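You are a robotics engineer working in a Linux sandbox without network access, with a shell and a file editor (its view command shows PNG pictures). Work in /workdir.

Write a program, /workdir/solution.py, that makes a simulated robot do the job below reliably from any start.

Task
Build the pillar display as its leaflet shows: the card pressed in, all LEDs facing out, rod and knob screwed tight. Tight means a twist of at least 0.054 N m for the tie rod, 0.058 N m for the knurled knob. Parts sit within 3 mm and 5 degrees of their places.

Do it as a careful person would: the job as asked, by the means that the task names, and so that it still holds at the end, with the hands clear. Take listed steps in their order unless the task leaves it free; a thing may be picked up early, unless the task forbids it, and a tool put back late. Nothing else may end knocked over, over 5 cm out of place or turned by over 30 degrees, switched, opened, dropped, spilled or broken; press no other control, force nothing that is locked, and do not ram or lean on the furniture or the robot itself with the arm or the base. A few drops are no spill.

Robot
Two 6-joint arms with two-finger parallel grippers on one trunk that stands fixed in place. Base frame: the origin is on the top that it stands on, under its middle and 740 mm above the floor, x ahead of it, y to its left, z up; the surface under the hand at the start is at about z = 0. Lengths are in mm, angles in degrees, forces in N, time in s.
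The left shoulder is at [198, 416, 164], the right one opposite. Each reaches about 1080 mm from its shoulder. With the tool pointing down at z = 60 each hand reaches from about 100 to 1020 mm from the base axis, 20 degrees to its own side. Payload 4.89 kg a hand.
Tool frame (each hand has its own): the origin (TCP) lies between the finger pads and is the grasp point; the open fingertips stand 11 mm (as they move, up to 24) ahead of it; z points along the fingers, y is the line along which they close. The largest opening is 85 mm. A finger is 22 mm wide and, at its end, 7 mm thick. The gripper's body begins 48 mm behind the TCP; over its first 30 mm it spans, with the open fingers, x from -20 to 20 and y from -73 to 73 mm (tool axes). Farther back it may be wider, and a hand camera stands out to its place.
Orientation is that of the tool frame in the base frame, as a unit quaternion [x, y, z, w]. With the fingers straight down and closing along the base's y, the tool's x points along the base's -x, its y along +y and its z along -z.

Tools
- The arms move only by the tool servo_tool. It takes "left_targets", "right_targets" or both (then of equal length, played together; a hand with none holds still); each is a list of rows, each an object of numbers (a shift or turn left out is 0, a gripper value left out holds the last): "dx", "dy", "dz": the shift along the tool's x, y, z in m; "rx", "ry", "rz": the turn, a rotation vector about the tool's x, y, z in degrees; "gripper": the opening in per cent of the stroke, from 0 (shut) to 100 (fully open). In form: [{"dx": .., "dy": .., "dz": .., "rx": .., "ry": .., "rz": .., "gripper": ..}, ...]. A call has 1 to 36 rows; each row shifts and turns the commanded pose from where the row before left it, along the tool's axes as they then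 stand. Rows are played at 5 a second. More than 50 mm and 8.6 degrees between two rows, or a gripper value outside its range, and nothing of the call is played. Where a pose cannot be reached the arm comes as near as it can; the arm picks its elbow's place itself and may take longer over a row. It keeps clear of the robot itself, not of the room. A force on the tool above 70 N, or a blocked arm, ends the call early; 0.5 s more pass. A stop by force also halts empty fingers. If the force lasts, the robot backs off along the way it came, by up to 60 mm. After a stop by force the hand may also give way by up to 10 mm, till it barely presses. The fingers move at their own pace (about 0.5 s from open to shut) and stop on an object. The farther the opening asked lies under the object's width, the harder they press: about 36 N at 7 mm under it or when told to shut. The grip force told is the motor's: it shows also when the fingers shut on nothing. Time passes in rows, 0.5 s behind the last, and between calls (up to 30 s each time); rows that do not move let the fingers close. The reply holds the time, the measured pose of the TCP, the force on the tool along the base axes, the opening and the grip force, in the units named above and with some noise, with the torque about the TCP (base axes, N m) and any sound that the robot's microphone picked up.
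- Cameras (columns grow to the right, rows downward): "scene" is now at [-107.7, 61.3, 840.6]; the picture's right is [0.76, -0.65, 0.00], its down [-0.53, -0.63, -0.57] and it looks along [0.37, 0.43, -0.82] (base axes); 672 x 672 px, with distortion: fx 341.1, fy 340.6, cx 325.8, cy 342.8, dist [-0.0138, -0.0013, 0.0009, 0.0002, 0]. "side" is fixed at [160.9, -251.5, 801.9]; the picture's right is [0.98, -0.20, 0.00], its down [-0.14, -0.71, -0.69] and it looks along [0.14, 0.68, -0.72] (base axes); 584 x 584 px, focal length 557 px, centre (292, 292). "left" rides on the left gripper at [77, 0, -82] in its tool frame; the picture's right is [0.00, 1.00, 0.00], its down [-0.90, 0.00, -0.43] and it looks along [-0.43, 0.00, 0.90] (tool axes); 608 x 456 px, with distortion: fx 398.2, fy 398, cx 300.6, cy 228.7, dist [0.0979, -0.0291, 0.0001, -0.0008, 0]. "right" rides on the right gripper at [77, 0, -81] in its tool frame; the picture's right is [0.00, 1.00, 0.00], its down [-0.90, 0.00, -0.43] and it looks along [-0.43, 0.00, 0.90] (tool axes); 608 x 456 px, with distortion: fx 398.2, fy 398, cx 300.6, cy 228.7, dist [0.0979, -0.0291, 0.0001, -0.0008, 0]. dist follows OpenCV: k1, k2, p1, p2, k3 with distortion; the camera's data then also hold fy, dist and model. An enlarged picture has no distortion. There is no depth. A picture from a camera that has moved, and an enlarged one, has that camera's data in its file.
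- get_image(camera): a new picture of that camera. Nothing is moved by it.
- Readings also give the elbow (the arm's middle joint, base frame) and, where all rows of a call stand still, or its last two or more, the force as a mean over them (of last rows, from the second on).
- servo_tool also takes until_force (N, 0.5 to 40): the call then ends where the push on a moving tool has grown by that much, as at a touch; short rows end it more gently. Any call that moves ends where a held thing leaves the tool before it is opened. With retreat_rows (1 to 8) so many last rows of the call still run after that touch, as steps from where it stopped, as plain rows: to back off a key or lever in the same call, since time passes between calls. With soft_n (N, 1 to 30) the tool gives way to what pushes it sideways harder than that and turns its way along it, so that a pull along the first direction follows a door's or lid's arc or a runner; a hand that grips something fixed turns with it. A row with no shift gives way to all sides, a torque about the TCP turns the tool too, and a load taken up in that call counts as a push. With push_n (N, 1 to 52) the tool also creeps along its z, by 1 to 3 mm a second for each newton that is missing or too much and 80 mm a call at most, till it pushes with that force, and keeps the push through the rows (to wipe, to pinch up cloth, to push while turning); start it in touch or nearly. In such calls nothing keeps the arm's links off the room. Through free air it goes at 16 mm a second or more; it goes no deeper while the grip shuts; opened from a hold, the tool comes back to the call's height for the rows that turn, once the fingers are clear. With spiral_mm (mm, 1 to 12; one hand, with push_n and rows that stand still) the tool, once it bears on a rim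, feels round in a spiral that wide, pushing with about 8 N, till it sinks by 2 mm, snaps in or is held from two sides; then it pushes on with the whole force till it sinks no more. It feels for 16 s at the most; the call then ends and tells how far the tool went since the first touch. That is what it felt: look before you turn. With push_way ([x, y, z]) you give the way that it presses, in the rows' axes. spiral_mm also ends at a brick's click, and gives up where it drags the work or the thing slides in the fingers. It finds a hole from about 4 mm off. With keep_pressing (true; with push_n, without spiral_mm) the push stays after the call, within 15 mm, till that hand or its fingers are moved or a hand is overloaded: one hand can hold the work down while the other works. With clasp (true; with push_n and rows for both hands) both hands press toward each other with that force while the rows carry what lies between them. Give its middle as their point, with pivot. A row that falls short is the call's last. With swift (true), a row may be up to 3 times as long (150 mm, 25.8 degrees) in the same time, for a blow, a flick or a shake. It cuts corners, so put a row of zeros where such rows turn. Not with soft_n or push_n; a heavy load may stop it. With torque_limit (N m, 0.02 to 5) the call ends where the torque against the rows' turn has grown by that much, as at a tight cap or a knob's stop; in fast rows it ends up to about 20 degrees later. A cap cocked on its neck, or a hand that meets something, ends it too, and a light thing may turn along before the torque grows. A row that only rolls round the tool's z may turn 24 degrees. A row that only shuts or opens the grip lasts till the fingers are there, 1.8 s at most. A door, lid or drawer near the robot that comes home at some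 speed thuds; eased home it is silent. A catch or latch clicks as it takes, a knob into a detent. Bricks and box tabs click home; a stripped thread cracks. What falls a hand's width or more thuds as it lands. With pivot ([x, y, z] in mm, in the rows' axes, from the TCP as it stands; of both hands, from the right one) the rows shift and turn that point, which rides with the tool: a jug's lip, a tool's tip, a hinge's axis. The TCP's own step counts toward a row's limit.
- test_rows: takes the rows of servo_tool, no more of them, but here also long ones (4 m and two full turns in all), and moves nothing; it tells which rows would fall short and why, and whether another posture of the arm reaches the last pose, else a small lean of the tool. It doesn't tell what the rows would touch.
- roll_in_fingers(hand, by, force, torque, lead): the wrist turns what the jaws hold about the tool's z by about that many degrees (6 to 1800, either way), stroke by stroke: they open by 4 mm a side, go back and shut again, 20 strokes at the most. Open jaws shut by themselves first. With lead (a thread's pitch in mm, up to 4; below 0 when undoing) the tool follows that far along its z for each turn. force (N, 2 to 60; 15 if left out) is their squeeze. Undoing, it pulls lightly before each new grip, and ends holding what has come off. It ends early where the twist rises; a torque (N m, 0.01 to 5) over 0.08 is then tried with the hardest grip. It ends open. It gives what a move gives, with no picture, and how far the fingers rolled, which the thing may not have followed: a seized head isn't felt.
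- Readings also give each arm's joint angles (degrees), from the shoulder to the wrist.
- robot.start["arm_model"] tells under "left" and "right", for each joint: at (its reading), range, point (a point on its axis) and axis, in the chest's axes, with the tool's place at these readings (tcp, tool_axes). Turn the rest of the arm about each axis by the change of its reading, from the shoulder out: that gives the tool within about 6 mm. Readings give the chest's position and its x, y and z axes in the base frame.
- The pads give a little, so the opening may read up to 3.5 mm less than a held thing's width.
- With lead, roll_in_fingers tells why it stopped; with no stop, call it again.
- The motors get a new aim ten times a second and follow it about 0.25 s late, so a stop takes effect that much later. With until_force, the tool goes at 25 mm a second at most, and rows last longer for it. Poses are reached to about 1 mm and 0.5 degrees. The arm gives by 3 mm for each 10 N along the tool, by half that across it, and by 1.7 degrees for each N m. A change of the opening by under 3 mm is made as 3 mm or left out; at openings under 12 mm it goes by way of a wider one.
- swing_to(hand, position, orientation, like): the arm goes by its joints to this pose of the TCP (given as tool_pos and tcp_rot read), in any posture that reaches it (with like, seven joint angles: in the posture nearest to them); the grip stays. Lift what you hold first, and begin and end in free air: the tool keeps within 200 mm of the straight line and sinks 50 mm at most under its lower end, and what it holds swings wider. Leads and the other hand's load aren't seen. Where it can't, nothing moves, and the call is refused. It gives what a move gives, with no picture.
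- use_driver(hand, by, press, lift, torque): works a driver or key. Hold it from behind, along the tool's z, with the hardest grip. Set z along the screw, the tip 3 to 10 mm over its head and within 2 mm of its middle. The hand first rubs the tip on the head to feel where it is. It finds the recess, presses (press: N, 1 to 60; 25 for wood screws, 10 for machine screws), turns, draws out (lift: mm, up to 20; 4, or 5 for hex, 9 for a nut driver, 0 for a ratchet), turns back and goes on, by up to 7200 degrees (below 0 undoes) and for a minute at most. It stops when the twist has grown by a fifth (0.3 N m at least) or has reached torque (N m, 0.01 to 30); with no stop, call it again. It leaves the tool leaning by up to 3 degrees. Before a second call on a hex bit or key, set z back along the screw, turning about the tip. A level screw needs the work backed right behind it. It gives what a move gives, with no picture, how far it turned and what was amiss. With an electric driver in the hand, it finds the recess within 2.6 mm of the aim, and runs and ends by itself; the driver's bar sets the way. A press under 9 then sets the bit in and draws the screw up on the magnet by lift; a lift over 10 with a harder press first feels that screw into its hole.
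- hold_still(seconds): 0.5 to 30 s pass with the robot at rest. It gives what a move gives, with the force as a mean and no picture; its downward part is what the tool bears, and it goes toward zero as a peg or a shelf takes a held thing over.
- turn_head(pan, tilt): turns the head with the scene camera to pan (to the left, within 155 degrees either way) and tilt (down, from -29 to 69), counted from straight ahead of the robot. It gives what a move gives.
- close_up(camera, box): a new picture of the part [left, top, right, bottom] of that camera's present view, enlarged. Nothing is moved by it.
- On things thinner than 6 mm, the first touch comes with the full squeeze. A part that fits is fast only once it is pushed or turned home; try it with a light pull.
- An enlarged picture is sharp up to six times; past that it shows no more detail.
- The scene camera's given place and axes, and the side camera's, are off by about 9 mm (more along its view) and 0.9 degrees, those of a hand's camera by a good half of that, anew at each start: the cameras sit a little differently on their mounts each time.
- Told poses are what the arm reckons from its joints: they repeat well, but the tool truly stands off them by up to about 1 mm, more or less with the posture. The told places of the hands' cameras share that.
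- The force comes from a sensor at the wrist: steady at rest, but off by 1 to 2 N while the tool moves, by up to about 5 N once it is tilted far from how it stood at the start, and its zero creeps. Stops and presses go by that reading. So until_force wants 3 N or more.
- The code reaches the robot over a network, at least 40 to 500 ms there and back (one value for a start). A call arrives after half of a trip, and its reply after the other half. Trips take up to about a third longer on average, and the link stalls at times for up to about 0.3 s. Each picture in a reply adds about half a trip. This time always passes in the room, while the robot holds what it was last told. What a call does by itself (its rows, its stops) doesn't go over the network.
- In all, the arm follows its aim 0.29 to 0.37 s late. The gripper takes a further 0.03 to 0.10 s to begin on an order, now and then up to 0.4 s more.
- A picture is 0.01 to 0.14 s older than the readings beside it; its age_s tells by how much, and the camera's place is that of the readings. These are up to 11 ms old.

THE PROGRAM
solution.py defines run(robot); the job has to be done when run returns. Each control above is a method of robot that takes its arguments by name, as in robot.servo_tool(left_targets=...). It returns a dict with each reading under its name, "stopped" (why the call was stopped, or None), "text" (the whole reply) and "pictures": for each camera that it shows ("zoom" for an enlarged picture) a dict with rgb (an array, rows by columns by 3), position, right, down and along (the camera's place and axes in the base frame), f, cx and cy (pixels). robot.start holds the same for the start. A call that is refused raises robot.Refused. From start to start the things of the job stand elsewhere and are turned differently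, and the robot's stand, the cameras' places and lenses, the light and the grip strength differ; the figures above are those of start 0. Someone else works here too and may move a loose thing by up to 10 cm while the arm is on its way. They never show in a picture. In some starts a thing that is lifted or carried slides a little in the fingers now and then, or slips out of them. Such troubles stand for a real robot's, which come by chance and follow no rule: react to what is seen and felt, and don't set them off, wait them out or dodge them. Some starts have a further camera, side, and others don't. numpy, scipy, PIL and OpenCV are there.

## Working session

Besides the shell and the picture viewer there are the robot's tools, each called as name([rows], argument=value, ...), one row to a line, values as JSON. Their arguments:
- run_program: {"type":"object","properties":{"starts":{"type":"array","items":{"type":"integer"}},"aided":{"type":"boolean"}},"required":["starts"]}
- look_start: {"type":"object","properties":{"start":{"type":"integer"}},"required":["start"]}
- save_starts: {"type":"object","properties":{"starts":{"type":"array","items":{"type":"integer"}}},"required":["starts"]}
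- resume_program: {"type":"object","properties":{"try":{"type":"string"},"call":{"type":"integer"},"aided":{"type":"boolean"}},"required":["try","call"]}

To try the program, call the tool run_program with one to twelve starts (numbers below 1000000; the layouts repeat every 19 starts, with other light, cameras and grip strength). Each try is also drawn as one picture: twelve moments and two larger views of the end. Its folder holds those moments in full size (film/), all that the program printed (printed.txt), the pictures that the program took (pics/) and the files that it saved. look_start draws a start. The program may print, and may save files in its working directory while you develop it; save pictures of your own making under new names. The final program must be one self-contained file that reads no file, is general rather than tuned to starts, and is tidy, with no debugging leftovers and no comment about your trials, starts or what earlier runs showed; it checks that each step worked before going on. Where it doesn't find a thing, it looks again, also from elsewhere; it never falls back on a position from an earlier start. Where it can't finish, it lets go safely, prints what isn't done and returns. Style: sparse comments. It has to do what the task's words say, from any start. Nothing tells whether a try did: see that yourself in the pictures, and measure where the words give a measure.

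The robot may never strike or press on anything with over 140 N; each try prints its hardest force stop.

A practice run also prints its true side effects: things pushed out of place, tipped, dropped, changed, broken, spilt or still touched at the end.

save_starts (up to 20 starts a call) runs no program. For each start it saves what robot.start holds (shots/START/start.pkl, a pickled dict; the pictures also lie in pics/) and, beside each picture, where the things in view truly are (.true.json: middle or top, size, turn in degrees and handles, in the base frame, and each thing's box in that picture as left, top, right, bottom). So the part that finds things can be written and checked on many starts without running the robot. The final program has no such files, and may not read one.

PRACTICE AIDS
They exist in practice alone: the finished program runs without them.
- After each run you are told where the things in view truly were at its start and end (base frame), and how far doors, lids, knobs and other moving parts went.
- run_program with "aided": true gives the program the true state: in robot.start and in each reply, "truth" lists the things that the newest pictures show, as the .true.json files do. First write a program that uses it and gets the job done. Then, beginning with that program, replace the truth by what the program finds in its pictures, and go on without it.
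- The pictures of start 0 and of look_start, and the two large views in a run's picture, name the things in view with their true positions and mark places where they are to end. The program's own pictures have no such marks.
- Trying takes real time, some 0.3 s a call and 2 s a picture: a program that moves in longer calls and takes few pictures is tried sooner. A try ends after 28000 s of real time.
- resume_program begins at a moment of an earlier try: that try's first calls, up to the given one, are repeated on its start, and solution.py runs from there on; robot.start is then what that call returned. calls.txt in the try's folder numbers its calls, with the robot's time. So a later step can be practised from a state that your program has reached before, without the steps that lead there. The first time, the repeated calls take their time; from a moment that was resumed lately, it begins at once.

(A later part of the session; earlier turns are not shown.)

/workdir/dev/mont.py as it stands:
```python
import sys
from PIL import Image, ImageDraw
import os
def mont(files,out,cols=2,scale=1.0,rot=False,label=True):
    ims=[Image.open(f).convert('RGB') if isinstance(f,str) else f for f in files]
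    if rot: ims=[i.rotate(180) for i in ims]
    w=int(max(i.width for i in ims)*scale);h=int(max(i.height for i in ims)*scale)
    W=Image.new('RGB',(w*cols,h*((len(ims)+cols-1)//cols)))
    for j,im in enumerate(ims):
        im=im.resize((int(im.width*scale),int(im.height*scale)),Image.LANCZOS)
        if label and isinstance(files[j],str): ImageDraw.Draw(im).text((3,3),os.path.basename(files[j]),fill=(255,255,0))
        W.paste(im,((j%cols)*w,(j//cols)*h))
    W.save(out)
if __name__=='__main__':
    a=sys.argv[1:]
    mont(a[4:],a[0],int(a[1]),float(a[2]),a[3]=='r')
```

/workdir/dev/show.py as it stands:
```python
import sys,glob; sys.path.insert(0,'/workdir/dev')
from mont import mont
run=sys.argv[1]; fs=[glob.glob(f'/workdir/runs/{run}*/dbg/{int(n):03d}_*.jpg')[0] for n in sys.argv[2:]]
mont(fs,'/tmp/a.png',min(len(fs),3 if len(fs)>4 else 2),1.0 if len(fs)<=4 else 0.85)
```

```bash
cd /workdir && sed -n 19,60p runs/038_start73/log.txt | cut -c1-170; awk '$1>155 && $1<200' runs/038_start73/trace.txt | cut -c1-230; grep -hE "^[0-9]+ card [0-9]+ " runs/0[23]*/log.txt | awk '{print $3,$4,$5}' | sort | uniq -c | sort -k2,2n -k3,3n | awk '{printf "%s:%s:%s ", $2,$3,$4}'
```

```text
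126 choose card right 4.0 base [ 0. 17. 36.] 7 22
132 look holder n=85 s=0.92 [ 0.29 -0.06 -0.19  0.    0.    0.01] #10
136 pin card 0.00 [-1.92 -0.03 -0.07 -0.97  0.13 -0.03] TRUE [ 1.3 -0.5  0.8] tilt 1 n=124 s=0.84 [-1.86  0.38 -0.07 -0.97  0.13 -0.03] #11
142 seize card False 6.6 [-0.05 -0.28  0.29 -0.16  0.35  0.18] [0.84 0.18 1.65]
145 hand card 1 [ 0.2   0.01  0.34  0.   -0.09  0.  ] TRUE [ 1.6 -0.5 -0.4] tilt 1 n=95 s=0.00 [0. 0. 0. 0. 0. 0.] #12
153 look base n=206 s=0.86 [ 0.25 -0.2   0.49  0.    0.   -0.01] #13
153 orient base 0 0.86 0.86
153 orient base 90 0.71 0.33
153 orient base 180 0.70 0.21
153 orient base 270 0.70 0.21
153 hand card 1 [ 0.15 -0.   -0.05  0.   -0.    0.  ] TRUE [ 1.6 -0.2  0.1] tilt 0 n=100 s=0.00 [0. 0. 0. 0. 0. 0.] #14
158 over card (0, 0) [ 0.   -0.4  11.43  0.18 -0.06  0.22]
161 touch card True [-0.25  0.2   5.42  0.22 -0.12 -0.04] [-0.8 -0.9  0.2] TRUE [  1.7 -22.3  37.2] tilt 0
161 there base n=190 s=0.81 [-0.12  0.13  0.05 -0.12 -0.26  0.06] #15
163 card 15 5.4 None [-0.6 -0.6  0.2]
164 card 25 4.6 None [-0.7 -2.6 -0.8]
168 trouble the right arm fell short
168 trouble no place to look from
168 trouble no place to look from
168 trouble no place to look from
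168 trouble no place to look from
168 trouble no place to look from
168 trouble no place to look from
168 trouble no place to look from
155.9 r 5 {} [237.  -44.7 131.4] 7.3 [0.0, -0.9, -0.7]   {"right joints allow a turn about the tool's z of": [20.0, -330.0]}
158.4 r 9 {'until_force': 6.0} [237.3 -44.7 104.5] 7.3 [-0.3, -0.5, -0.4]   {"right joints allow a turn about the tool's z of": [20.0, -330.0]}
159.9 r 8 {'until_force': 6} [236.9 -44.8  98.6] 6.6 [-1.3, -1.2, 0.6] stopped in row 4 (right hand): the force on the tool changed by as much as was asked; the commanded pose now l  {"right joints allow a turn about the tool's z 
161.0 r 6 {'until_force': 6} [236.7 -44.9  98.5] 6.6 [-0.8, -0.9, 0.2] stopped in row 3 (right hand): the force on the tool changed by as much as was asked; the commanded pose now l  {"right joints allow a turn about the tool's z 
162.6 r 8 {'until_force': 15} [236.7 -44.9  98.5] 6.6 [-0.6, -0.6, 0.2] stopped in row 4 (right hand): the force on the tool changed by as much as was asked; the commanded pose now l  {"right joints allow a turn about the tool's z
164.5 r 10 {'until_force': 25} [236.6 -45.4  97.7] 6.6 [-0.7, -2.6, -0.8] stopped in row 6 (right hand): the force on the tool changed by as much as was asked; the commanded pose now l  {"right joints allow a turn about the tool's
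167.6 r 12 {'until_force': 38} [236.6 -46.8  86.6] 6.6 [-4.9, -11.9, 23.6]   {"right joints allow a turn about the tool's z of": [20.0, -330.0]}
185.2 r 12 {'until_force': 5} [236.3 -46.   85. ] 6.6 [-2.8, -1.3, -1.5] stopped in row 2 (right hand): the force on the tool changed by as much as was asked; the commanded pose now l  {"right joints allow a turn about the tool's 
186.3 r 13 {'until_force': 5} [236.2 -45.9  85. ] 6.6 [-3.9, -3.3, 1.0] stopped in row 2 (right hand): the force on the tool changed by as much as was asked; the commanded pose now l  {"right joints allow a turn about the tool's z
187.9 r 1 {} [236.2 -45.9  84.9] 14.7 [-0.7, -0.5, -0.4]   {"right joints allow a turn about the tool's z of": [20.0, -330.0]}
191.4 r 14 {} [236.2 -46.8 259.7] 14.7 [-0.3, -0.6, -1.1]   {"right joints allow a turn about the tool's z of": [20.0, -330.0]}
15:-1.4:snap 15:-1.1:snap 15:-1.0:snap 15:-0.8:None 15:-0.8:snap 15:-0.7:snap 15:-0.6:snap 15:-0.5:snap 15:-0.4:snap 15:-0.3:snap 15:-0.1:snap 15:0.0:None 15:0.1:snap 15:0.2:snap 15:0.3:snap 15:0.4:snap 15:0.7:snap 15:2.0:None 15:2.6:None 15:2.9:None 15:3.3:None 15:5.4:None 15:5.7:None 15:5.8:None 15:6.0:None 15:6.1:None 15:6.5:None 15:6.7:None 15:7.1:None 25:-1.8:snap 25:-1.0:snap 25:-0.8:snap 25:2.5:None 25:4.6:None 25:5.8:None 38:0.6:None 38:2.1:None 
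```

```bash
cd /workdir && cat runs/038_start73/printed.txt; cat runs/038_start73/calls.txt | tail -30 | cut -c1-150; ls runs/038_start73/film; grep -hE "^[0-9]+ (card [0-9]+ |touch card|over card)" runs/03[3-8]*/log.txt | cut -c1-120 | tail -90
```

```text
Trying again: the right arm fell short.
Trying again: no place to look from.
Trying again: no place to look from.
Trying again: no place to look from.
Trying again: no place to look from.
Trying again: no place to look from.
Trying again: no place to look from.
Trying again: no place to look from.
Stopped: the card cannot be set down. Not done: card, tie rod, corner post, corner post, corner post, corner post, LED module, LED module, LED module, LED module, cap, knob
39 117.0 s servo_tool
40 118.2 s servo_tool
41 118.3 s close_up
42 126.2 s servo_tool
43 126.3 s close_up
44 131.7 s servo_tool
45 131.8 s close_up
46 133.2 s servo_tool
47 136.4 s servo_tool
48 136.4 s close_up
49 138.3 s servo_tool
50 141.1 s servo_tool
51 142.3 s servo_tool
52 144.6 s servo_tool
53 144.7 s close_up
54 153.3 s servo_tool
55 153.3 s close_up
56 153.7 s close_up
57 155.9 s servo_tool
58 158.4 s servo_tool
59 159.9 s servo_tool
60 161.0 s servo_tool
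61 161.1 s close_up
62 162.6 s servo_tool
63 164.5 s servo_tool
64 167.6 s servo_tool
65 185.2 s servo_tool
66 186.3 s servo_tool
67 187.9 s servo_tool
68 191.4 s servo_tool
00_0s.png
01_14s.png
02_26s.png
03_40s.png
04_54s.png
05_65s.png
06_94s.png
07_108s.png
08_126s.png
09_141s.png
10_163s.png
11_191s.png
144 over card (0, 0) [-0.57 -0.13 29.51 -0.01  0.12 -0.31]
146 touch card True [-0.52  0.11  1.8   0.01  0.02  0.11] [-0.9 -1.2  2.4] TRUE [ 0.2 21.8 59.5] tilt 2
177 over card (0, 0) [ 0.13  0.8  11.51 -0.26  0.25 -0.01]
181 touch card True [ 0.25  0.11  3.8  -0.15  0.03  0.02] [-0.6  0.   1.2] TRUE [  0.3 -22.   38. ] tilt 0
183 card 15 0.7 snap [-0.9 -0.7  0.9]
165 over card (0, 0) [-0.22  0.53 11.7   0.22  0.03 -0.22]
168 touch card True [ 0.11  0.17  4.21  0.14  0.11 -0.2 ] [-0.9 -0.6 -0.2] TRUE [ 0.4 22.1 38.4] tilt 1
170 card 15 0.4 snap [0.  0.8 0.4]
138 over card (0, 0) [ 0.21 -0.52 11.85  0.06 -0.17  0.05]
141 touch card True [ 0.41 -0.14  5.65  0.06 -0.17  0.05] [-1.1 -0.2  0.8] TRUE [  0.7 -21.4  37.9] tilt 0
142 card 15 5.7 None [-1.1 -0.2  1.5]
145 over card (1.8, 0.0) [-0.38 -0.51  8.48 -0.05  0.06  0.08]
147 touch card True [ 0.73 -0.69  6.08 -0.16  0.14  0.  ] [-1.  -1.2  0.8] TRUE [ 0.8  1.1 -0.6] tilt 0
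149 card 15 6.0 None [-1.  -0.6  1.1]
152 over card (0.9000000000000002, 1.5588457268119895) [ 0.07  0.09  9.28 -0.05  0.06  0.08]
154 touch card True [ 0.93  1.33  6.07 -0.12 -0.04  0.09] [-1.6  0.   1.2] TRUE [ 0.7 -0.9 -0.6] tilt 0
155 card 15 6.1 None [-1.6 -0.3  0.6]
158 over card (-0.8999999999999996, 1.5588457268119897) [ 0.86  0.21  8.77 -0.12 -0.04  0.09]
160 touch card True [-0.11  2.05  6.48 -0.07  0.07 -0.01] [-1.1 -0.1  0.9] TRUE [ 1.7 -1.6 -1. ] tilt 0
162 card 15 6.5 None [-1.3  0.   0.3]
164 over card (-1.8, 2.2043642384652358e-16) [-0.71  0.09  9.07  0.36 -0.03 -0.43]
167 touch card True [-1.77  0.11  5.37  0.38 -0.04 -0.34] [-0.8  0.3  0.4] TRUE [3.4 0.6 0.1] tilt 0
168 card 15 2.0 None [ 1.   3.3 -8.3]
171 card 25 -0.8 snap [-0.9  1.   0.2]
161 over card (0, 0) [ 0.08 -0.07 10.94  0.21  0.35 -0.06]
163 touch card True [-0.06  0.1   1.8  -0.18 -0.1  -0.07] [ 0.   0.1 -8.2] TRUE [  4.  -22.5  41.5] tilt 1
165 card 15 0.3 snap [-2.   0.  -0.3]
179 over card (0, 0) [ 0.34 -0.37 11.64 -0.28 -0.01  0.07]
182 touch card True [ 0.53  0.17  4.03  0.15 -0.22  0.07] [ 0.3 -0.5 -0.1] TRUE [ 39.5 -22.3  40.9] tilt 0
184 card 15 2.9 None [ 0.7 -0.4 -2.8]
187 card 25 -1.0 snap [-4.03 -2.8  23.88]
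170 over card (0, 0) [ 0.24 -0.86 11.15 -0.53 -0.   -0.11]
173 touch card True [ 0.43 -0.4   0.45  0.03  0.01  0.39] [-0.8  0.8 -4.5] TRUE [ 39.7 -22.1  42.2] tilt 0
176 card 15 -0.8 None [-0.1 -0.7  1.4]
182 over card (0, 0) [ 0.61 -1.39 11.3  -0.3  -0.09  0.36]
184 touch card True [ 0.47 -0.25  1.69 -0.27 -0.2   0.35] [ 1.1 -1.5 -5.6] TRUE [ 39.1 -23.4  42.1] tilt 0
187 card 15 -0.7 snap [ 0.9 -0.9  0. ]
226 over card (0, 0) [ 0.62 -0.37 10.98 -0.25 -0.33 -0.02]
229 touch card True [ 0.54  0.07  0.49  0.08 -0.15  0.  ] [ 2.6 -0.8 -6.2] TRUE [ 38.4 -20.8  87.1] tilt 2
231 card 15 -1.4 snap [ 2.1 -1.1 -0.9]
158 over card (0, 0) [ 0.   -0.4  11.43  0.18 -0.06  0.22]
161 touch card True [-0.25  0.2   5.42  0.22 -0.12 -0.04] [-0.8 -0.9  0.2] TRUE [  1.7 -22.3  37.2] tilt 0
163 card 15 5.4 None [-0.6 -0.6  0.2]
164 card 25 4.6 None [-0.7 -2.6 -0.8]
149 over card (0, 0) [ 0.3  -0.05 11.79  0.01 -0.09 -0.18]
152 touch card True [ 0.45  0.02  0.58 -0.06 -0.23 -0.16] [ 1.  -2.2 -5.6] TRUE [ 40.7 -21.6  43.1] tilt 0
154 card 15 -1.0 snap [-1.7 -1.8  1.3]
144 over card (0, 0) [-0.19 -1.06 11.64 -0.14 -0.07  0.16]
147 touch card True [ 0.03 -0.05  5.84 -0.14 -0.07  0.16] [-0.6 -1.   1.2] TRUE [  0.2 -22.   37.3] tilt 0
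150 card 15 5.8 None [-0.8 -1.   1.3]
153 over card (1.8, 0.0) [ 0.17 -0.2   8.64 -0.08 -0.06 -0.34]
156 touch card True [ 2.07 -0.21  6.64  0.01 -0.13 -0.36] [-0.5 -0.6  0.8] TRUE [-1.1  0.5 -0.4] tilt 1
157 card 15 6.5 None [-0.4 -0.6  0.4]
161 over card (0.9000000000000002, 1.5588457268119895) [-0.62  0.17  9.48  0.3   0.33  0.14]
164 touch card True [0.07 1.51 5.89 0.1  0.45 0.11] [ 0.  -1.1  0.8] TRUE [ 0.6 -1.2  0.4] tilt 1
166 card 15 5.8 None [-0.2 -1.6  0.9]
169 over card (-0.8999999999999996, 1.5588457268119897) [ 0.18  0.07  9.14  0.19 -0.04  0.19]
172 touch card True [-0.82  0.6   4.85 -0.41 -0.01  0.12] [ 0.  -1.7  0.7] TRUE [ 1.7 -0.6  1.4] tilt 1
174 card 15 3.3 None [ 0.3 -1.2 -2.4]
176 card 25 -1.8 snap [ 0.2 -0.7 -1.6]
```

```bash
cd /workdir && grep -lE "^[0-9]+ card (25|38) " runs/*/log.txt | while read f; do echo $f; grep -E "^[0-9]+ (card [0-9-]|touch card|pull|choose card)" $f | cut -c1-110 | head -12; done | head -90
```

```text
runs/029_start9/log.txt
136 choose card left 3.3 [ 0. 17. 36.]
171 touch card True [ 0.39 -0.32  7.06  0.12  0.03 -0.07] [ 0.6 -0.2  0.9]
172 card 15 7.1 None [0.2 0.3 1. ]
174 card 25 5.8 None [ 0.2  0.1 -0.2]
178 card 38 2.1 None [0.  0.8 1.1]
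184 touch card True [ 2.22 -0.32  2.57 -0.04  0.14  0.22] [0.4 0.2 0.7]
185 card 15 2.6 None [0.3 0.2 1.6]
187 card 25 2.5 None [ 0.2 -0.7  1. ]
190 card 38 0.6 None [ 0.   0.1 -0.1]
193 card -0.1 [ 0.1 -0.1  1.2]
239 pull 5.9 -2.2 5.16
runs/037_start56/log.txt
96 choose card left 4.1 base [ 0. 17. 36.] 7 22
105 choose card left 4.1 base [ 0. 17. 36.] 7 22
141 touch card True [ 0.41 -0.14  5.65  0.06 -0.17  0.05] [-1.1 -0.2  0.8] TRUE [  0.7 -21.4  37.9] tilt 0
142 card 15 5.7 None [-1.1 -0.2  1.5]
147 touch card True [ 0.73 -0.69  6.08 -0.16  0.14  0.  ] [-1.  -1.2  0.8] TRUE [ 0.8  1.1 -0.6] tilt 0
149 card 15 6.0 None [-1.  -0.6  1.1]
154 touch card True [ 0.93  1.33  6.07 -0.12 -0.04  0.09] [-1.6  0.   1.2] TRUE [ 0.7 -0.9 -0.6] tilt 0
155 card 15 6.1 None [-1.6 -0.3  0.6]
160 touch card True [-0.11  2.05  6.48 -0.07  0.07 -0.01] [-1.1 -0.1  0.9] TRUE [ 1.7 -1.6 -1. ] tilt 0
162 card 15 6.5 None [-1.3  0.   0.3]
167 touch card True [-1.77  0.11  5.37  0.38 -0.04 -0.34] [-0.8  0.3  0.4] TRUE [3.4 0.6 0.1] tilt 0
168 card 15 2.0 None [ 1.   3.3 -8.3]
runs/038_start64/log.txt
140 choose card right 3.5 base [ 0. 17. 36.] 7 22
182 touch card True [ 0.53  0.17  4.03  0.15 -0.22  0.07] [ 0.3 -0.5 -0.1] TRUE [ 39.5 -22.3  40.9] tilt 0
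184 card 15 2.9 None [ 0.7 -0.4 -2.8]
187 card 25 -1.0 snap [-4.03 -2.8  23.88]
190 card -0.9 [-0.6 -0.2  0.6]
367 pull -2.73 5.4
1332 pull 0.97 6.22
runs/038_start73/log.txt
126 choose card right 4.0 base [ 0. 17. 36.] 7 22
161 touch card True [-0.25  0.2   5.42  0.22 -0.12 -0.04] [-0.8 -0.9  0.2] TRUE [  1.7 -22.3  37.2] tilt 0
163 card 15 5.4 None [-0.6 -0.6  0.2]
164 card 25 4.6 None [-0.7 -2.6 -0.8]
runs/038_start75/log.txt
104 choose card left 4.1 base [ 0. 17. 36.] 7 22
147 touch card True [ 0.03 -0.05  5.84 -0.14 -0.07  0.16] [-0.6 -1.   1.2] TRUE [  0.2 -22.   37.3] tilt 0
150 card 15 5.8 None [-0.8 -1.   1.3]
156 touch card True [ 2.07 -0.21  6.64  0.01 -0.13 -0.36] [-0.5 -0.6  0.8] TRUE [-1.1  0.5 -0.4] tilt 1
157 card 15 6.5 None [-0.4 -0.6  0.4]
164 touch card True [0.07 1.51 5.89 0.1  0.45 0.11] [ 0.  -1.1  0.8] TRUE [ 0.6 -1.2  0.4] tilt 1
166 card 15 5.8 None [-0.2 -1.6  0.9]
172 touch card True [-0.82  0.6   4.85 -0.41 -0.01  0.12] [ 0.  -1.7  0.7] TRUE [ 1.7 -0.6  1.4] tilt 1
174 card 15 3.3 None [ 0.3 -1.2 -2.4]
176 card 25 -1.8 snap [ 0.2 -0.7 -1.6]
180 card -1.8 [-0.5 -0.8  1.2]
234 pull -1.78 4.529999999999999
```

```bash
cd /workdir && grep -n "choose cap" runs/038_start71/log.txt | head -3; awk '/choose cap/{f=1} f' runs/038_start71/log.txt | cut -c1-150 | head -70
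```

```text
166:885 choose cap left 1.2 base [  0.   0. 148.] 34 14
885 choose cap left 1.2 base [  0.   0. 148.] 34 14
902 look cap n=138 s=0.88 [-2.88  1.93  2.31  0.    0.    0.19] #98
902 orient cap 0 0.88 0.88
907 pin cap 0.00 [ 0.34  0.4  -0.   -0.   -0.06  0.04] TRUE [-1.4 -1.3 -2.3] tilt 0 n=139 s=0.80 [ 0.34  0.4  -0.   -0.   -0.06  0.04] #99
913 seize cap False 34.0 [ 0.17 -0.64 -0.2   0.27  0.03  0.09] [-1.37 -0.3   0.66]
915 hand cap 1 [-0.01  0.01 -0.73 -0.   -0.    0.  ] TRUE [-0.4  0.3 -1.5] tilt 8 n=107 s=0.00 [0. 0. 0. 0. 0. 0.] #100
922 look base n=254 s=0.78 [ 0.34 -3.24  1.63  0.    0.   -0.06] #101
922 hand cap 1 [-0.01  0.07  4.12 -0.   -0.   -0.  ] TRUE [ 3.1  0.  -7.7] tilt 28 n=107 s=0.00 [0. 0. 0. 0. 0. 0.] #102
924 hand cap 2 [-0.01  0.07  3.69 -0.   -0.   -0.  ] TRUE [ 3.1  0.1 -6.9] tilt 28 n=107 s=0.00 [0. 0. 0. 0. 0. 0.] #103
930 over cap (0, 0) [ 0.18 -0.17 40.14 -0.06 -0.14 -0.22]
932 touch cap True [-0.32 -0.37 37.34 -0.06 -0.14 -0.22] [-1.1 -0.3 -1.2] TRUE [  4.3 -57.6  75.5] tilt 28
932 there base n=125 s=0.86 [-0.95 -0.28  0.74  0.02  0.04 -0.01] #104
936 over cap (1.8, 0.0) [ 0.58 -0.17 39.84 -0.   -0.14  0.26]
938 touch cap True [ 1.03 -0.02 38.16 -0.08  0.1   0.27] [-1.2 -2.   0.3] TRUE [ 1.8 -0.9 -7.3] tilt 29
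941 over cap (0.9000000000000002, 1.5588457268119895) [ 1.18 -0.33 40.95  0.13  0.03 -0.  ]
944 touch cap True [ 1.07  1.22 37.68 -0.05  0.51 -0.14] [-1.5 -2.   0.1] TRUE [ 1.8 -2.1 -6.8] tilt 29
947 over cap (-0.8999999999999996, 1.5588457268119897) [-0.05  0.23 40.83  0.04 -0.39 -0.07]
950 touch cap True [-1.5   1.44 36.64 -0.04 -0.31 -0.06] [-1.2 -1.7  0.7] TRUE [ 4.4 -2.4 -5.8] tilt 29
952 over cap (-1.8, 2.2043642384652358e-16) [ 0.78  0.55 40.15  0.28  0.02 -0.1 ]
955 touch cap True [-1.97 -0.19 36.26  0.36  0.1  -0.11] [-1.8 -2.2  0.5] TRUE [ 4.9 -0.7 -5.4] tilt 29
958 over cap (-0.9000000000000008, -1.558845726811989) [ 0.67  0.38 39.15 -0.37  0.03 -0.1 ]
961 touch cap True [-1.14 -1.57 36.65 -0.37  0.03 -0.1 ] [-1.2 -2.4  0.6] TRUE [ 4.   0.6 -5.8] tilt 29
964 over cap (0.9000000000000002, -1.5588457268119895) [ 1.22  0.35 39.65  0.42 -0.07  0.37]
968 touch cap True [ 0.45 -1.55 37.47  0.19  0.35  0.48] [-1.  -1.4  0.8] TRUE [ 2.4  0.6 -6.6] tilt 29
970 over cap (3.6, 0.0) [ 0.79  0.3  41.24 -0.2  -0.14 -0.04]
973 touch cap True [ 3.38 -0.39 38.65 -0.2   0.02 -0.04] [-1.2 -1.9  0.5] TRUE [-0.5 -0.5 -7.8] tilt 29
976 over cap (2.912461179749811, 2.1160269082529033) [ 0.94  0.55 41.63  0.2  -0.39 -0.09]
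979 touch cap True [ 2.65  2.27 38.65  0.2  -0.06 -0.09] [-1.  -1.8  0.6] TRUE [ 0.3 -3.2 -7.8] tilt 29
982 over cap (1.112461179749811, 3.4238034586625528) [ 0.34  0.34 41.76 -0.14  0.1  -0.21]
984 touch cap True [ 0.84  3.27 37.16 -0.13  0.27 -0.13] [-0.6 -2.4  0.8] TRUE [ 2.  -4.2 -6.3] tilt 29
987 over cap (-1.1124611797498105, 3.423803458662553) [ 0.57  0.47 40.24  0.36 -0.23 -0.11]
990 touch cap True [-1.34  3.8  36.25  0.2  -0.06 -0.09] [-0.9 -1.8  0.3] TRUE [ 4.2 -4.7 -5.4] tilt 29
993 over cap (-2.9124611797498106, 2.1160269082529037) [ 0.86 -0.33 39.24 -0.44 -0.22 -0.01]
996 touch cap True [-3.01  1.64 35.55 -0.37 -0.13 -0.1 ] [-1.9 -1.7  1.2] TRUE [ 5.9 -2.6 -4.7] tilt 29
998 over cap (-3.6, 4.4087284769304716e-16) [ 0.73  0.32 38.46 -0.06  0.1   0.43]
1003 touch cap True [-2.37 -0.48 25.65  0.1  -0.06  0.41] [-0.9  0.5 -1.1] TRUE [ 5.3 -0.4  5.2] tilt 29
1006 over cap (-2.9124611797498114, -2.116026908252903) [-0.48  0.72 28.96  0.03  0.11 -0.15]
1008 touch cap True [-2.58 -1.5  25.46  0.02  0.1  -0.23] [-2.1  0.7  0.3] TRUE [5.4 0.6 5.4] tilt 29
1011 over cap (-1.1124611797498112, -3.4238034586625528) [-1.38  1.34 28.17  0.53  0.27 -0.05]
1014 touch cap True [-2.3  -1.99 25.47  0.35  0.27 -0.19] [-6.3 -2.9 -2.4] TRUE [5.1 1.2 5.4] tilt 29
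1017 over cap (1.11246117974981, -3.423803458662553) [-1.06  0.66 28.06 -0.17  0.19  0.2 ]
1019 touch cap True [-0.71 -2.41 26.18  0.06  0.6   0.09] [-7.6 -6.7 -3.3] TRUE [3.4 1.5 4.7] tilt 29
1022 over cap (2.9124611797498106, -2.116026908252904) [ 0.47 -0.17 29.43 -0.03 -0.48  0.02]
1026 touch cap True [ 0.66 -0.15 26.07  0.61  0.35 -0.06] [-5.3 -3.9 -3.6] TRUE [ 2.1 -0.6  4.8] tilt 29
1029 trouble the cap does not go in
1032 look base n=233 s=0.87 [-4.02 -2.04  1.04  0.    0.   -2.22] #105
1032 hand cap 1 [-0.   -0.01  1.16  0.   -0.    0.  ] TRUE [ 1.6 -0.1 -8.2] tilt 17 n=106 s=0.00 [0. 0. 0. 0. 0. 0.] #106
1037 over cap (0, 0) [-0.47 -0.26 41.02 -0.07  0.43 -0.05]
1041 touch cap True [-2.08 -0.11 34.41 -0.07  0.27 -0.05] [-0.9 -1.8 -0.6] TRUE [-1.9 20.  31.1] tilt 17
1041 there base n=126 s=0.81 [ 0.1   0.01  1.27 -0.    0.01 -0.06] #107
1045 over cap (1.8, 0.0) [ 0.33 -0.09 37.39  0.08 -0.21 -0.23]
1047 touch cap True [ 2.03 -0.09 37.38  0.09 -0.38 -0.15] [-1.  -1.2  1.4] TRUE [ -3.1   0.1 -10.9] tilt 16
1050 over cap (0.9000000000000002, 1.5588457268119895) [ 0.21  0.4  40.62  0.07  0.35  0.43]
1053 touch cap True [ 0.51  1.64 36.93 -0.11  0.68  0.36] [-1.  -0.7  0.5] TRUE [ -1.7  -1.6 -10.5] tilt 16
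1056 over cap (-0.8999999999999996, 1.5588457268119897) [ 0.73  0.13 39.68  0.17 -0.46 -0.16]
1058 touch cap True [-0.67  1.68 36.38  0.17 -0.46 -0.16] [-1.3 -0.9  1.3] TRUE [-0.4 -1.7 -9.9] tilt 16
1061 over cap (-1.8, 2.2043642384652358e-16) [ 0.38 -0.05 39.69 -0.17 -0.15 -0.28]
1067 touch cap True [-2.29 -1.16 24.81 -0.27  0.18  0.3 ] [ 1.  -2.3 -0.6] TRUE [1.1 1.1 1.7] tilt 16
1070 over cap (-0.9000000000000008, -1.558845726811989) [-0.53  0.36 28.11  0.37  0.11 -0.43]
1073 touch cap True [-1.89 -1.06 24.12  0.13  0.35 -0.4 ] [ 0.7 -3.8  0.7] TRUE [0.7 1.1 2.3] tilt 16
1076 over cap (0.9000000000000002, -1.5588457268119895) [-0.09  0.39 28.59  0.04 -0.13  0.1 ]
1078 touch cap True [-0.29 -1.2  26.81  0.35  0.19  0.06] [-0.6 -6.1 -3.8] TRUE [-0.9  1.3 -0.4] tilt 16
1081 over cap (3.6, 0.0) [ 0.16 -1.13 30.8  -0.4  -0.07 -0.09]
1084 touch cap True [ 3.25 -0.94 24.41 -0.21  0.1   0.13] [ 1.4 -7.5 -1.9] TRUE [-4.4  0.9  2. ] tilt 16
1087 over cap (2.912461179749811, 2.1160269082529033) [ 1.42 -0.57 27.17 -0.09 -0.63  0.36]
1093 touch cap True [ 1.17 -1.71 23.03 -1.02  0.41  0.23] [ 4.5 -5.7 -2.8] TRUE [-2.4  1.4  3.4] tilt 16
1096 over cap (1.112461179749811, 3.4238034586625528) [-0.15  0.22 27.21  0.35  0.19  0.06]
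1099 touch cap True [ 1.18  2.94 24.1  -0.17  0.02 -0.2 ] [ 5.  -3.4 -1.7] TRUE [-2.3 -3.   2.3] tilt 16
1102 over cap (-1.1124611797498105, 3.423803458662553) [ 1.13  0.33 28.29  0.25 -0.22 -0.17]
1104 touch cap True [ 0.26  2.26 26.48  0.11 -0.38  0.01] [ 4.9 -0.3 -3.1] TRUE [-1.3 -2.2 -0. ] tilt 16
```

```bash
cd /workdir && python3 dev/show.py 038_start71 99 100 102 106; awk '/choose cap/{f=1} f' runs/038_start71/log.txt | cut -c1-150 | grep -v "over cap\|touch cap" | sed -n 14,60p
```

```text
1041 there base n=126 s=0.81 [ 0.1   0.01  1.27 -0.    0.01 -0.06] #107
1146 trouble the cap does not go in
1152 look base n=257 s=0.68 [ 1.1  -0.17  0.94  0.    0.    1.  ] #108
1152 hand cap 1 [ 0.01  0.   -6.52  0.   -0.    0.  ] TRUE [-0.1  0.  -1.6] tilt 8 n=106 s=0.00 [0. 0. 0. 0. 0. 0.] #109
1155 hand cap 2 [ 0.01  0.   -6.55  0.   -0.    0.  ] TRUE [-0.3 -0.3 -1.9] tilt 8 n=106 s=0.00 [0. 0. 0. 0. 0. 0.] #110
1165 there base n=43 s=0.83 [ 0.29  0.23  1.2  -0.01 -0.08 -0.1 ] #111
1206 seated cap TRUE [-1.2 -1.  -1.4] tilt 0 n=120 s=0.88 [-0.21  0.18  0.56  0.15 -0.11  0.58] #112
1206 choose knob left 4.3 base [  0.   0. 174.] 28 0
1214 look knob n=137 s=0.55 [ 1.89 -1.72  0.    0.    0.    0.  ] #113
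1214 orient knob 0 0.59 0.59
1218 pin knob 0.00 [-0.39 -0.43  0.25  0.12 -0.05  0.  ] TRUE [0.5 1.9 0.2] tilt 0 n=142 s=0.52 [-0.39 -0.43  0.25  0.12 -0.05  0.  ] #114
1224 seize knob False 28.1 [ 0.3   0.01 -0.25 -0.01  0.01 -0.03] [-0.37 -0.33  0.25]
1226 hand knob 1 [-0.   -0.    0.44  0.   -0.   -0.  ] TRUE [-0.6  0.9 -1.3] tilt 0 n=101 s=0.00 [0. 0. 0. 0. 0. 0.] #115
1232 look base n=233 s=0.61 [-2.23  0.42  1.04  0.    0.    0.49] #116
1232 hand knob 1 [ 0.    0.    0.13  0.   -0.   -0.  ] TRUE [-0.2  0.6 -0.2] tilt 0 n=102 s=0.00 [0. 0. 0. 0. 0. 0.] #117
1238 over knob (0, 0) [ 0.03  0.68 14.39  0.12 -0.11 -0.07]
1241 touch knob True [ 0.12  0.82  8.59  0.12  0.01 -0.07] [-0.6  0.2  1.2] TRUE [-34.5 -36.   36.4] tilt 0
1241 there base n=116 s=0.74 [ 0.5   0.71  0.58  0.22 -0.02  0.04] #118
1246 trouble the left arm fell short
1252 look base n=237 s=0.63 [-0.13 -0.04  1.35  0.    0.    0.02] #119
1252 hand knob 1 [ 0.    0.    0.01 -0.    0.   -0.  ] TRUE [-0.6  0.2 -0.3] tilt 0 n=101 s=0.00 [0. 0. 0. 0. 0. 0.] #120
1258 over knob (0, 0) [-0.11 -0.26 14.39 -0.11  0.01 -0.01]
1261 touch knob True [-0.11 -0.4   8.29 -0.11  0.01 -0.01] [-0.8  0.1  1.3] TRUE [-35.7 -36.4  37.3] tilt 0
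1261 there base n=118 s=0.74 [0.49 0.53 0.32 0.22 0.05 0.02] #121
1266 trouble the left arm fell short
1272 look base n=235 s=0.61 [ 0.05 -0.12  1.17  0.    0.   -0.01] #122
1272 hand knob 1 [0.   0.   0.09 0.   0.   0.  ] TRUE [-0.4  0.8 -0.4] tilt 0 n=101 s=0.00 [0. 0. 0. 0. 0. 0.] #123
1278 over knob (0, 0) [-0.   -0.76 13.67 -0.22 -0.11  0.24]
1281 touch knob True [ 0.35 -0.68  8.67 -0.22 -0.11  0.24] [-0.4 -0.4  1.2] TRUE [-36.1 -34.5  36.1] tilt 0
1281 there base n=118 s=0.77 [0.29 0.77 0.57 0.23 0.13 0.02] #124
1286 trouble the left arm fell short
1292 look base n=237 s=0.59 [-0.07 -0.07  1.31  0.    0.    0.01] #125
1292 hand knob 1 [ 0.    0.    0.16  0.   -0.   -0.  ] TRUE [-1.   0.8 -0.6] tilt 0 n=96 s=0.00 [0. 0. 0. 0. 0. 0.] #126
1298 over knob (0, 0) [-0.31 -0.83 13.38 -0.22  0.    0.15]
1301 touch knob True [ 0.04 -0.61  8.48 -0.22  0.    0.15] [-0.7 -0.3  0.8] TRUE [-37.2 -34.6  36.1] tilt 0
1301 there base n=118 s=0.72 [ 0.36  0.82  0.44  0.16  0.15 -0.02] #127
1306 trouble the left arm fell short
1309 trouble the left arm was stopped: stopped in row 6 (left hand): the force on the tool passed its limit at 84 N (the readings are from after the s
1318 hand knob 1 [ 0.01  0.03  5.98 -0.    0.    0.  ] TRUE [ 8.3 -9.2 -0.7] tilt 2 n=93 s=0.00 [0. 0. 0. 0. 0. 0.] #128
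1321 hand knob 2 [ 0.01  0.03  5.97 -0.    0.    0.  ] TRUE [ 8.3 -9.4 -0.4] tilt 2 n=93 s=0.00 [0. 0. 0. 0. 0. 0.] #129
1328 over knob (0, 0) [ 0.45 -0.15  5.46 -0.24 -0.08  0.11]
1330 touch knob True [ 0.48  0.02  4.66 -0.16 -0.16  0.11] [ 0.1 -0.2  0.7] TRUE [ 7.9 -7.6 79.8] tilt 2
1333 seated knob TRUE [ 8.9 -8.   0.5] tilt 0 n=142 s=0.37 [ 2.4  -3.2   0.6  -0.3  -0.05  0.  ] #130
1351 far knob [432. 293.] 0.36 0.28 0.28 #131
1380 near knob 0.44 TRUE [0.4 1.3 0.8] tilt 0 #132
1380 found knob None False 0 [444.2  293.02   0.     0.     0.    60.68] TRUE [0.8 0.7 0.5] tilt 0
1380 choose knob left 2.4 base [  0.   0. 174.] 28 0
```

View /tmp/a.png

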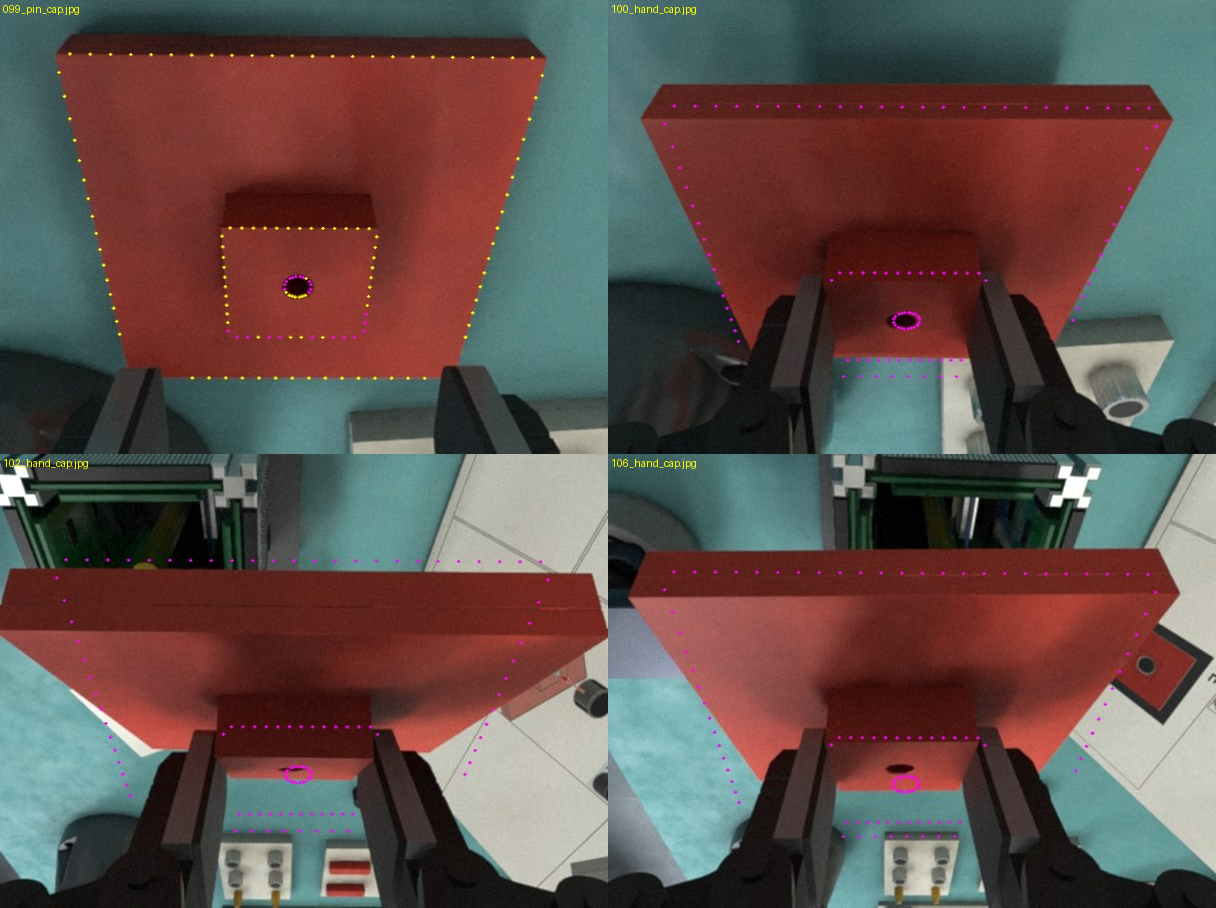

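```bash
cd /workdir && for f in runs/0[23]*/log.txt; do grep -E "choose cap|hand cap|hand knob" $f | cut -c1-110 | sed -E 's/ n=.*//; s/ +/ /g' | head -5 | sed "s|^|${f:5:11} |"; done | grep -E "TRUE|choose" | grep -v "hand knob.*tilt [01]$" | tail -70
```

```text
027_start8/ 669 choose cap left 0.0 [ 0. 0. 148.]
030_start12 736 choose cap left 0.1 [ 0. 0. 148.]
030_start12 757 hand cap 1.00 1.00 [-0. 0.2 0.2 -0.04 -0. -0. ] TRUE [-0.1 1. 0.1] tilt 0
030_start12 764 hand cap 1.00 1.00 [ 0. 0.04 0.1 -0.06 0. 0. ] TRUE [-0.1 0.4 0. ] tilt 0
030_start15 748 choose cap left 0.5 [ 0. 0. 148.]
030_start15 767 hand cap 1.00 1.00 [ 0. 0. 0.36 0.02 -0. -0. ] TRUE [-0.6 1. 0.6] tilt 0
030_start15 773 hand cap 0.99 0.99 [ 0. 0.15 0.14 0.11 0. -0. ] TRUE [-0.1 1.4 0.4] tilt 0
030_start9/ 771 choose cap left 0.1 [ 0. 0. 148.]
030_start9/ 797 choose cap left 0.1 [ 0. 0. 148.]
030_start9/ 813 hand cap 0.90 0.90 [ 0. 0.01 0.27 -0.06 -0. 0. ] TRUE [ 0.7 1.1 -0.1] tilt 0
030_start9/ 819 hand cap 0.94 0.94 [-0. 0.09 0.06 0.07 -0. 0. ] TRUE [0.9 0.6 0.3] tilt 0
032_start38 716 choose cap left 1.3 [ 0. 0. 148.]
032_start38 734 hand cap 1.00 1.00 [-0.26 0. 0.36 0. 0.04 0. ] TRUE [-0.3 -0.4 -0.7] tilt 0
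032_start38 740 hand cap 1.01 1.01 [-0.2 0. 0.21 0. 0.19 0. ] TRUE [ 0.1 0.7 -0.4] tilt 0
032_start40 821 choose cap right 0.2 [ 0. 0. 148.]
032_start40 840 hand cap 1.00 1.00 [-0.18 -0. 0.37 -0. 0.16 -0. ] TRUE [ 0.3 -0.5 -0.2] tilt 0
032_start40 846 hand cap 0.86 0.86 [ 0.25 -0. -0.39 -0. -0.13 0. ] TRUE [-0.4 -0.1 -0.1] tilt 0
032_start43 810 choose cap right 3.9 [ 0. 0. 148.]
032_start43 829 hand cap 0.90 0.90 [ 0.03 -0. 0.33 0. -0.27 -0. ] TRUE [ 0.4 0.3 -0.6] tilt 0
032_start43 834 choose cap right 3.9 [ 0. 0. 148.]
032_start43 849 hand cap 0.90 0.90 [-0.21 -0. 0.42 0. -0.22 -0. ] TRUE [ 0.4 0.1 -0.3] tilt 0
032_start43 856 hand cap 0.94 0.94 [-0.02 -0. 0.1 -0. 0.06 0. ] TRUE [-0.2 -0.1 -0.8] tilt 0
034_start45 666 choose cap right 1.3 [ 0. 0. 148.]
034_start45 682 hand cap 0.97 0.97 [-0.61 -0. -2.09 0. 0.18 -0. ] TRUE [ 0.9 0.2 -1.3] tilt 0
034_start45 691 choose cap right 1.5 [ 0. 0. 148.]
034_start45 706 hand cap 0.73 0.83 [-0.86 -0. -6.98 0. 0.29 -0. ] TRUE [ 0.3 -0.5 -0.9] tilt 0
034_start45 716 choose cap right 1.5 [ 0. 0. 148.]
034_start47 772 choose cap left 0.1 [ 0. 0. 148.]
034_start47 796 choose cap left 0.1 [ 0. 0. 148.]
034_start47 811 choose cap left 0.1 [ 0. 0. 148.]
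034_start51 799 choose cap left 0.0 [ 0. 0. 148.]
034_start51 825 hand cap 0.50 0.83 [-0.01 -0.09 -3.92 0.01 -0. -0. ] TRUE [-0.8 -0.3 0.2] tilt 0
034_start51 836 choose cap left 0.0 [ 0. 0. 148.]
034_start51 854 hand cap 0.18 0.85 [-0.01 -0.08 -6.43 -0.23 0. 0. ] TRUE [-0.7 -0. 0.6] tilt 0
034_start51 866 choose cap left 0.0 [ 0. 0. 148.]
034_start52 908 choose cap left 1.2 [ 0. 0. 148.]
034_start52 931 hand cap 0.55 0.58 [ -0.84 0.06 -18.11 0. 0.31 0. ] TRUE [ 1.8 -0.4 13.7] tilt 9
035_start44 917 choose cap left 0.1 base [ 0. 0. 148.] 34 0
035_start44 937 hand cap 1 [ 0. 0.21 -0.12 -0.02 -0. 0. ] TRUE [-0.2 -0. 0.2] tilt 0
035_start44 943 hand cap 1 [-0. 0.37 0.37 0.21 -0. -0. ] TRUE [ 0.1 -0.3 -1. ] tilt 0
035_start44 979 hand knob 1 [-0. -0.21 -0.28 0.38 -0. -0. ] TRUE [-0. 1.4 0.5] tilt 2
035_start48 1198 choose cap left 0.9 base [ 0. 0. 148.] 34 0
035_start48 1216 hand cap 1 [-0.34 -0. 0.3 0. 0.09 0. ] TRUE [-0.1 -0.7 -0.9] tilt 0
035_start48 1262 choose cap left 0.9 base [ 0. 0. 148.] 34 0
035_start48 1282 hand cap 1 [-0.1 0. 0.25 -0. 0.03 -0. ] TRUE [-0.5 -0.5 -0.8] tilt 0
035_start48 1288 hand cap 1 [ 0.05 0. 0.06 0. -0.07 0. ] TRUE [-0.7 -0.3 -0.8] tilt 0
038_start64 898 choose cap right 1.4 base [ 0. 0. 148.] 34 14
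038_start64 918 hand cap 1 [ 0. 0. -0.25 0. -0. 0. ] TRUE [-0. -0.1 0. ] tilt 0
038_start64 925 hand cap 1 [-0.01 -0. -6.42 0. -0. -0. ] TRUE [-0. -0.7 -0.1] tilt 1
038_start64 928 hand cap 2 [-0.01 -0. -6.44 0. -0. -0. ] TRUE [-0.1 0.4 -0.5] tilt 1
038_start68 765 choose cap left 2.3 base [ 0. 0. 148.] 34 14
038_start68 785 hand cap 1 [-0. 0. 0.12 -0. -0. -0. ] TRUE [-0.7 -0.3 -0.7] tilt 0
038_start68 796 hand cap 1 [ 0. -0. 0.06 0. 0. 0. ] TRUE [-0.8 -0.1 -0. ] tilt 0
038_start70 787 choose cap left 0.0 base [ 0. 0. 148.] 34 0
038_start70 819 hand cap 1 [-0. -0. -0.05 -0. 0. -0. ] TRUE [ 0.3 0.6 -0. ] tilt 0
038_start70 826 hand cap 1 [-0. -0. -0.06 -0. 0. -0. ] TRUE [ 0.1 -0.1 -0.6] tilt 0
038_start71 885 choose cap left 1.2 base [ 0. 0. 148.] 34 14
038_start71 915 hand cap 1 [-0.01 0.01 -0.73 -0. -0. 0. ] TRUE [-0.4 0.3 -1.5] tilt 8
038_start71 922 hand cap 1 [-0.01 0.07 4.12 -0. -0. -0. ] TRUE [ 3.1 0. -7.7] tilt 28
038_start71 924 hand cap 2 [-0.01 0.07 3.69 -0. -0. -0. ] TRUE [ 3.1 0.1 -6.9] tilt 28
038_start71 1032 hand cap 1 [-0. -0.01 1.16 0. -0. 0. ] TRUE [ 1.6 -0.1 -8.2] tilt 17
038_start74 848 choose cap left 1.7 base [ 0. 0. 148.] 34 14
038_start74 867 hand cap 1 [-0. 0. 0.1 -0. -0. -0. ] TRUE [ 0.2 -0.3 0.4] tilt 0
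038_start74 910 choose cap left 1.8 base [ 0. 0. 148.] 34 14
038_start74 935 hand cap 1 [-0. -0. -0.34 0. 0. 0. ] TRUE [ 0.5 0. -0.2] tilt 0
038_start74 942 hand cap 1 [-0. 0. 0.05 0. 0. -0. ] TRUE [-0. -0.4 -0.1] tilt 0
038_start75 773 choose cap left 0.1 base [ 0. 0. 148.] 34 0
038_start75 798 hand cap 1 [-0. 0. 0.1 0. -0. 0. ] TRUE [ 0.5 0.8 -0.5] tilt 0
038_start75 805 hand cap 1 [ 0. 0. 0.04 0. -0. -0. ] TRUE [-0.3 -0.6 0.6] tilt 0
```

```bash
cd /workdir && cat dev/hand4.py; ls runs/0[3]*/dbg/*hand_cap.pkl | wc -l; ls runs/0[3]*/dbg/*hand_knob.pkl | wc -l; grep -h "hand knob" runs/03*/log.txt | grep -v "tilt [01] " | cut -c1-140
```

```text
import sys; sys.path.insert(0,'/workdir/dev')
from hand_test import *
ims=[]
want=[('032_start40',90),('032_start41',109),('030_start12',61),('030_start15',81),('030_start15',83),('032_start41',44)]
for run,n,dv,tr,tilt in samples(['032','030_start12','030_start15']):
    if (run,n) not in want: continue
    v,th,ch,d=shot(run,n); part=ch[0]; arm=v.arm; arm.held=part; est=part.T
    part.attach(arm,part.T@inv(twist(dv))); arm.opening=arm.gripped=13
    T=hanging([v],part,arm); g=Thing(part.kind,T); m=Match(v,[g],T)
    im=np.clip(255*(v.rgb/255)**0.55,0,255).astype(np.uint8); im2=draw(m,im.copy())
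    uv=m.pixels(m.x); c=int(uv[:,0].mean())
    ims.append(Image.fromarray(np.hstack([im[:,c-45:c+45],im2[:,c-45:c+45]])).resize((270,684),Image.BICUBIC))
mont(ims,'/tmp/a.png',6)
43
36
979 hand knob 1 [-0.   -0.21 -0.28  0.38 -0.   -0.  ] TRUE [-0.   1.4  0.5] tilt 2 n=100 s=0.00 [0. 0. 0. 0. 0. 0.] #121
1318 hand knob 1 [ 0.01  0.03  5.98 -0.    0.    0.  ] TRUE [ 8.3 -9.2 -0.7] tilt 2 n=93 s=0.00 [0. 0. 0. 0. 0. 0.] #128
1321 hand knob 2 [ 0.01  0.03  5.97 -0.    0.    0.  ] TRUE [ 8.3 -9.4 -0.4] tilt 2 n=93 s=0.00 [0. 0. 0. 0. 0. 0.] #129
```

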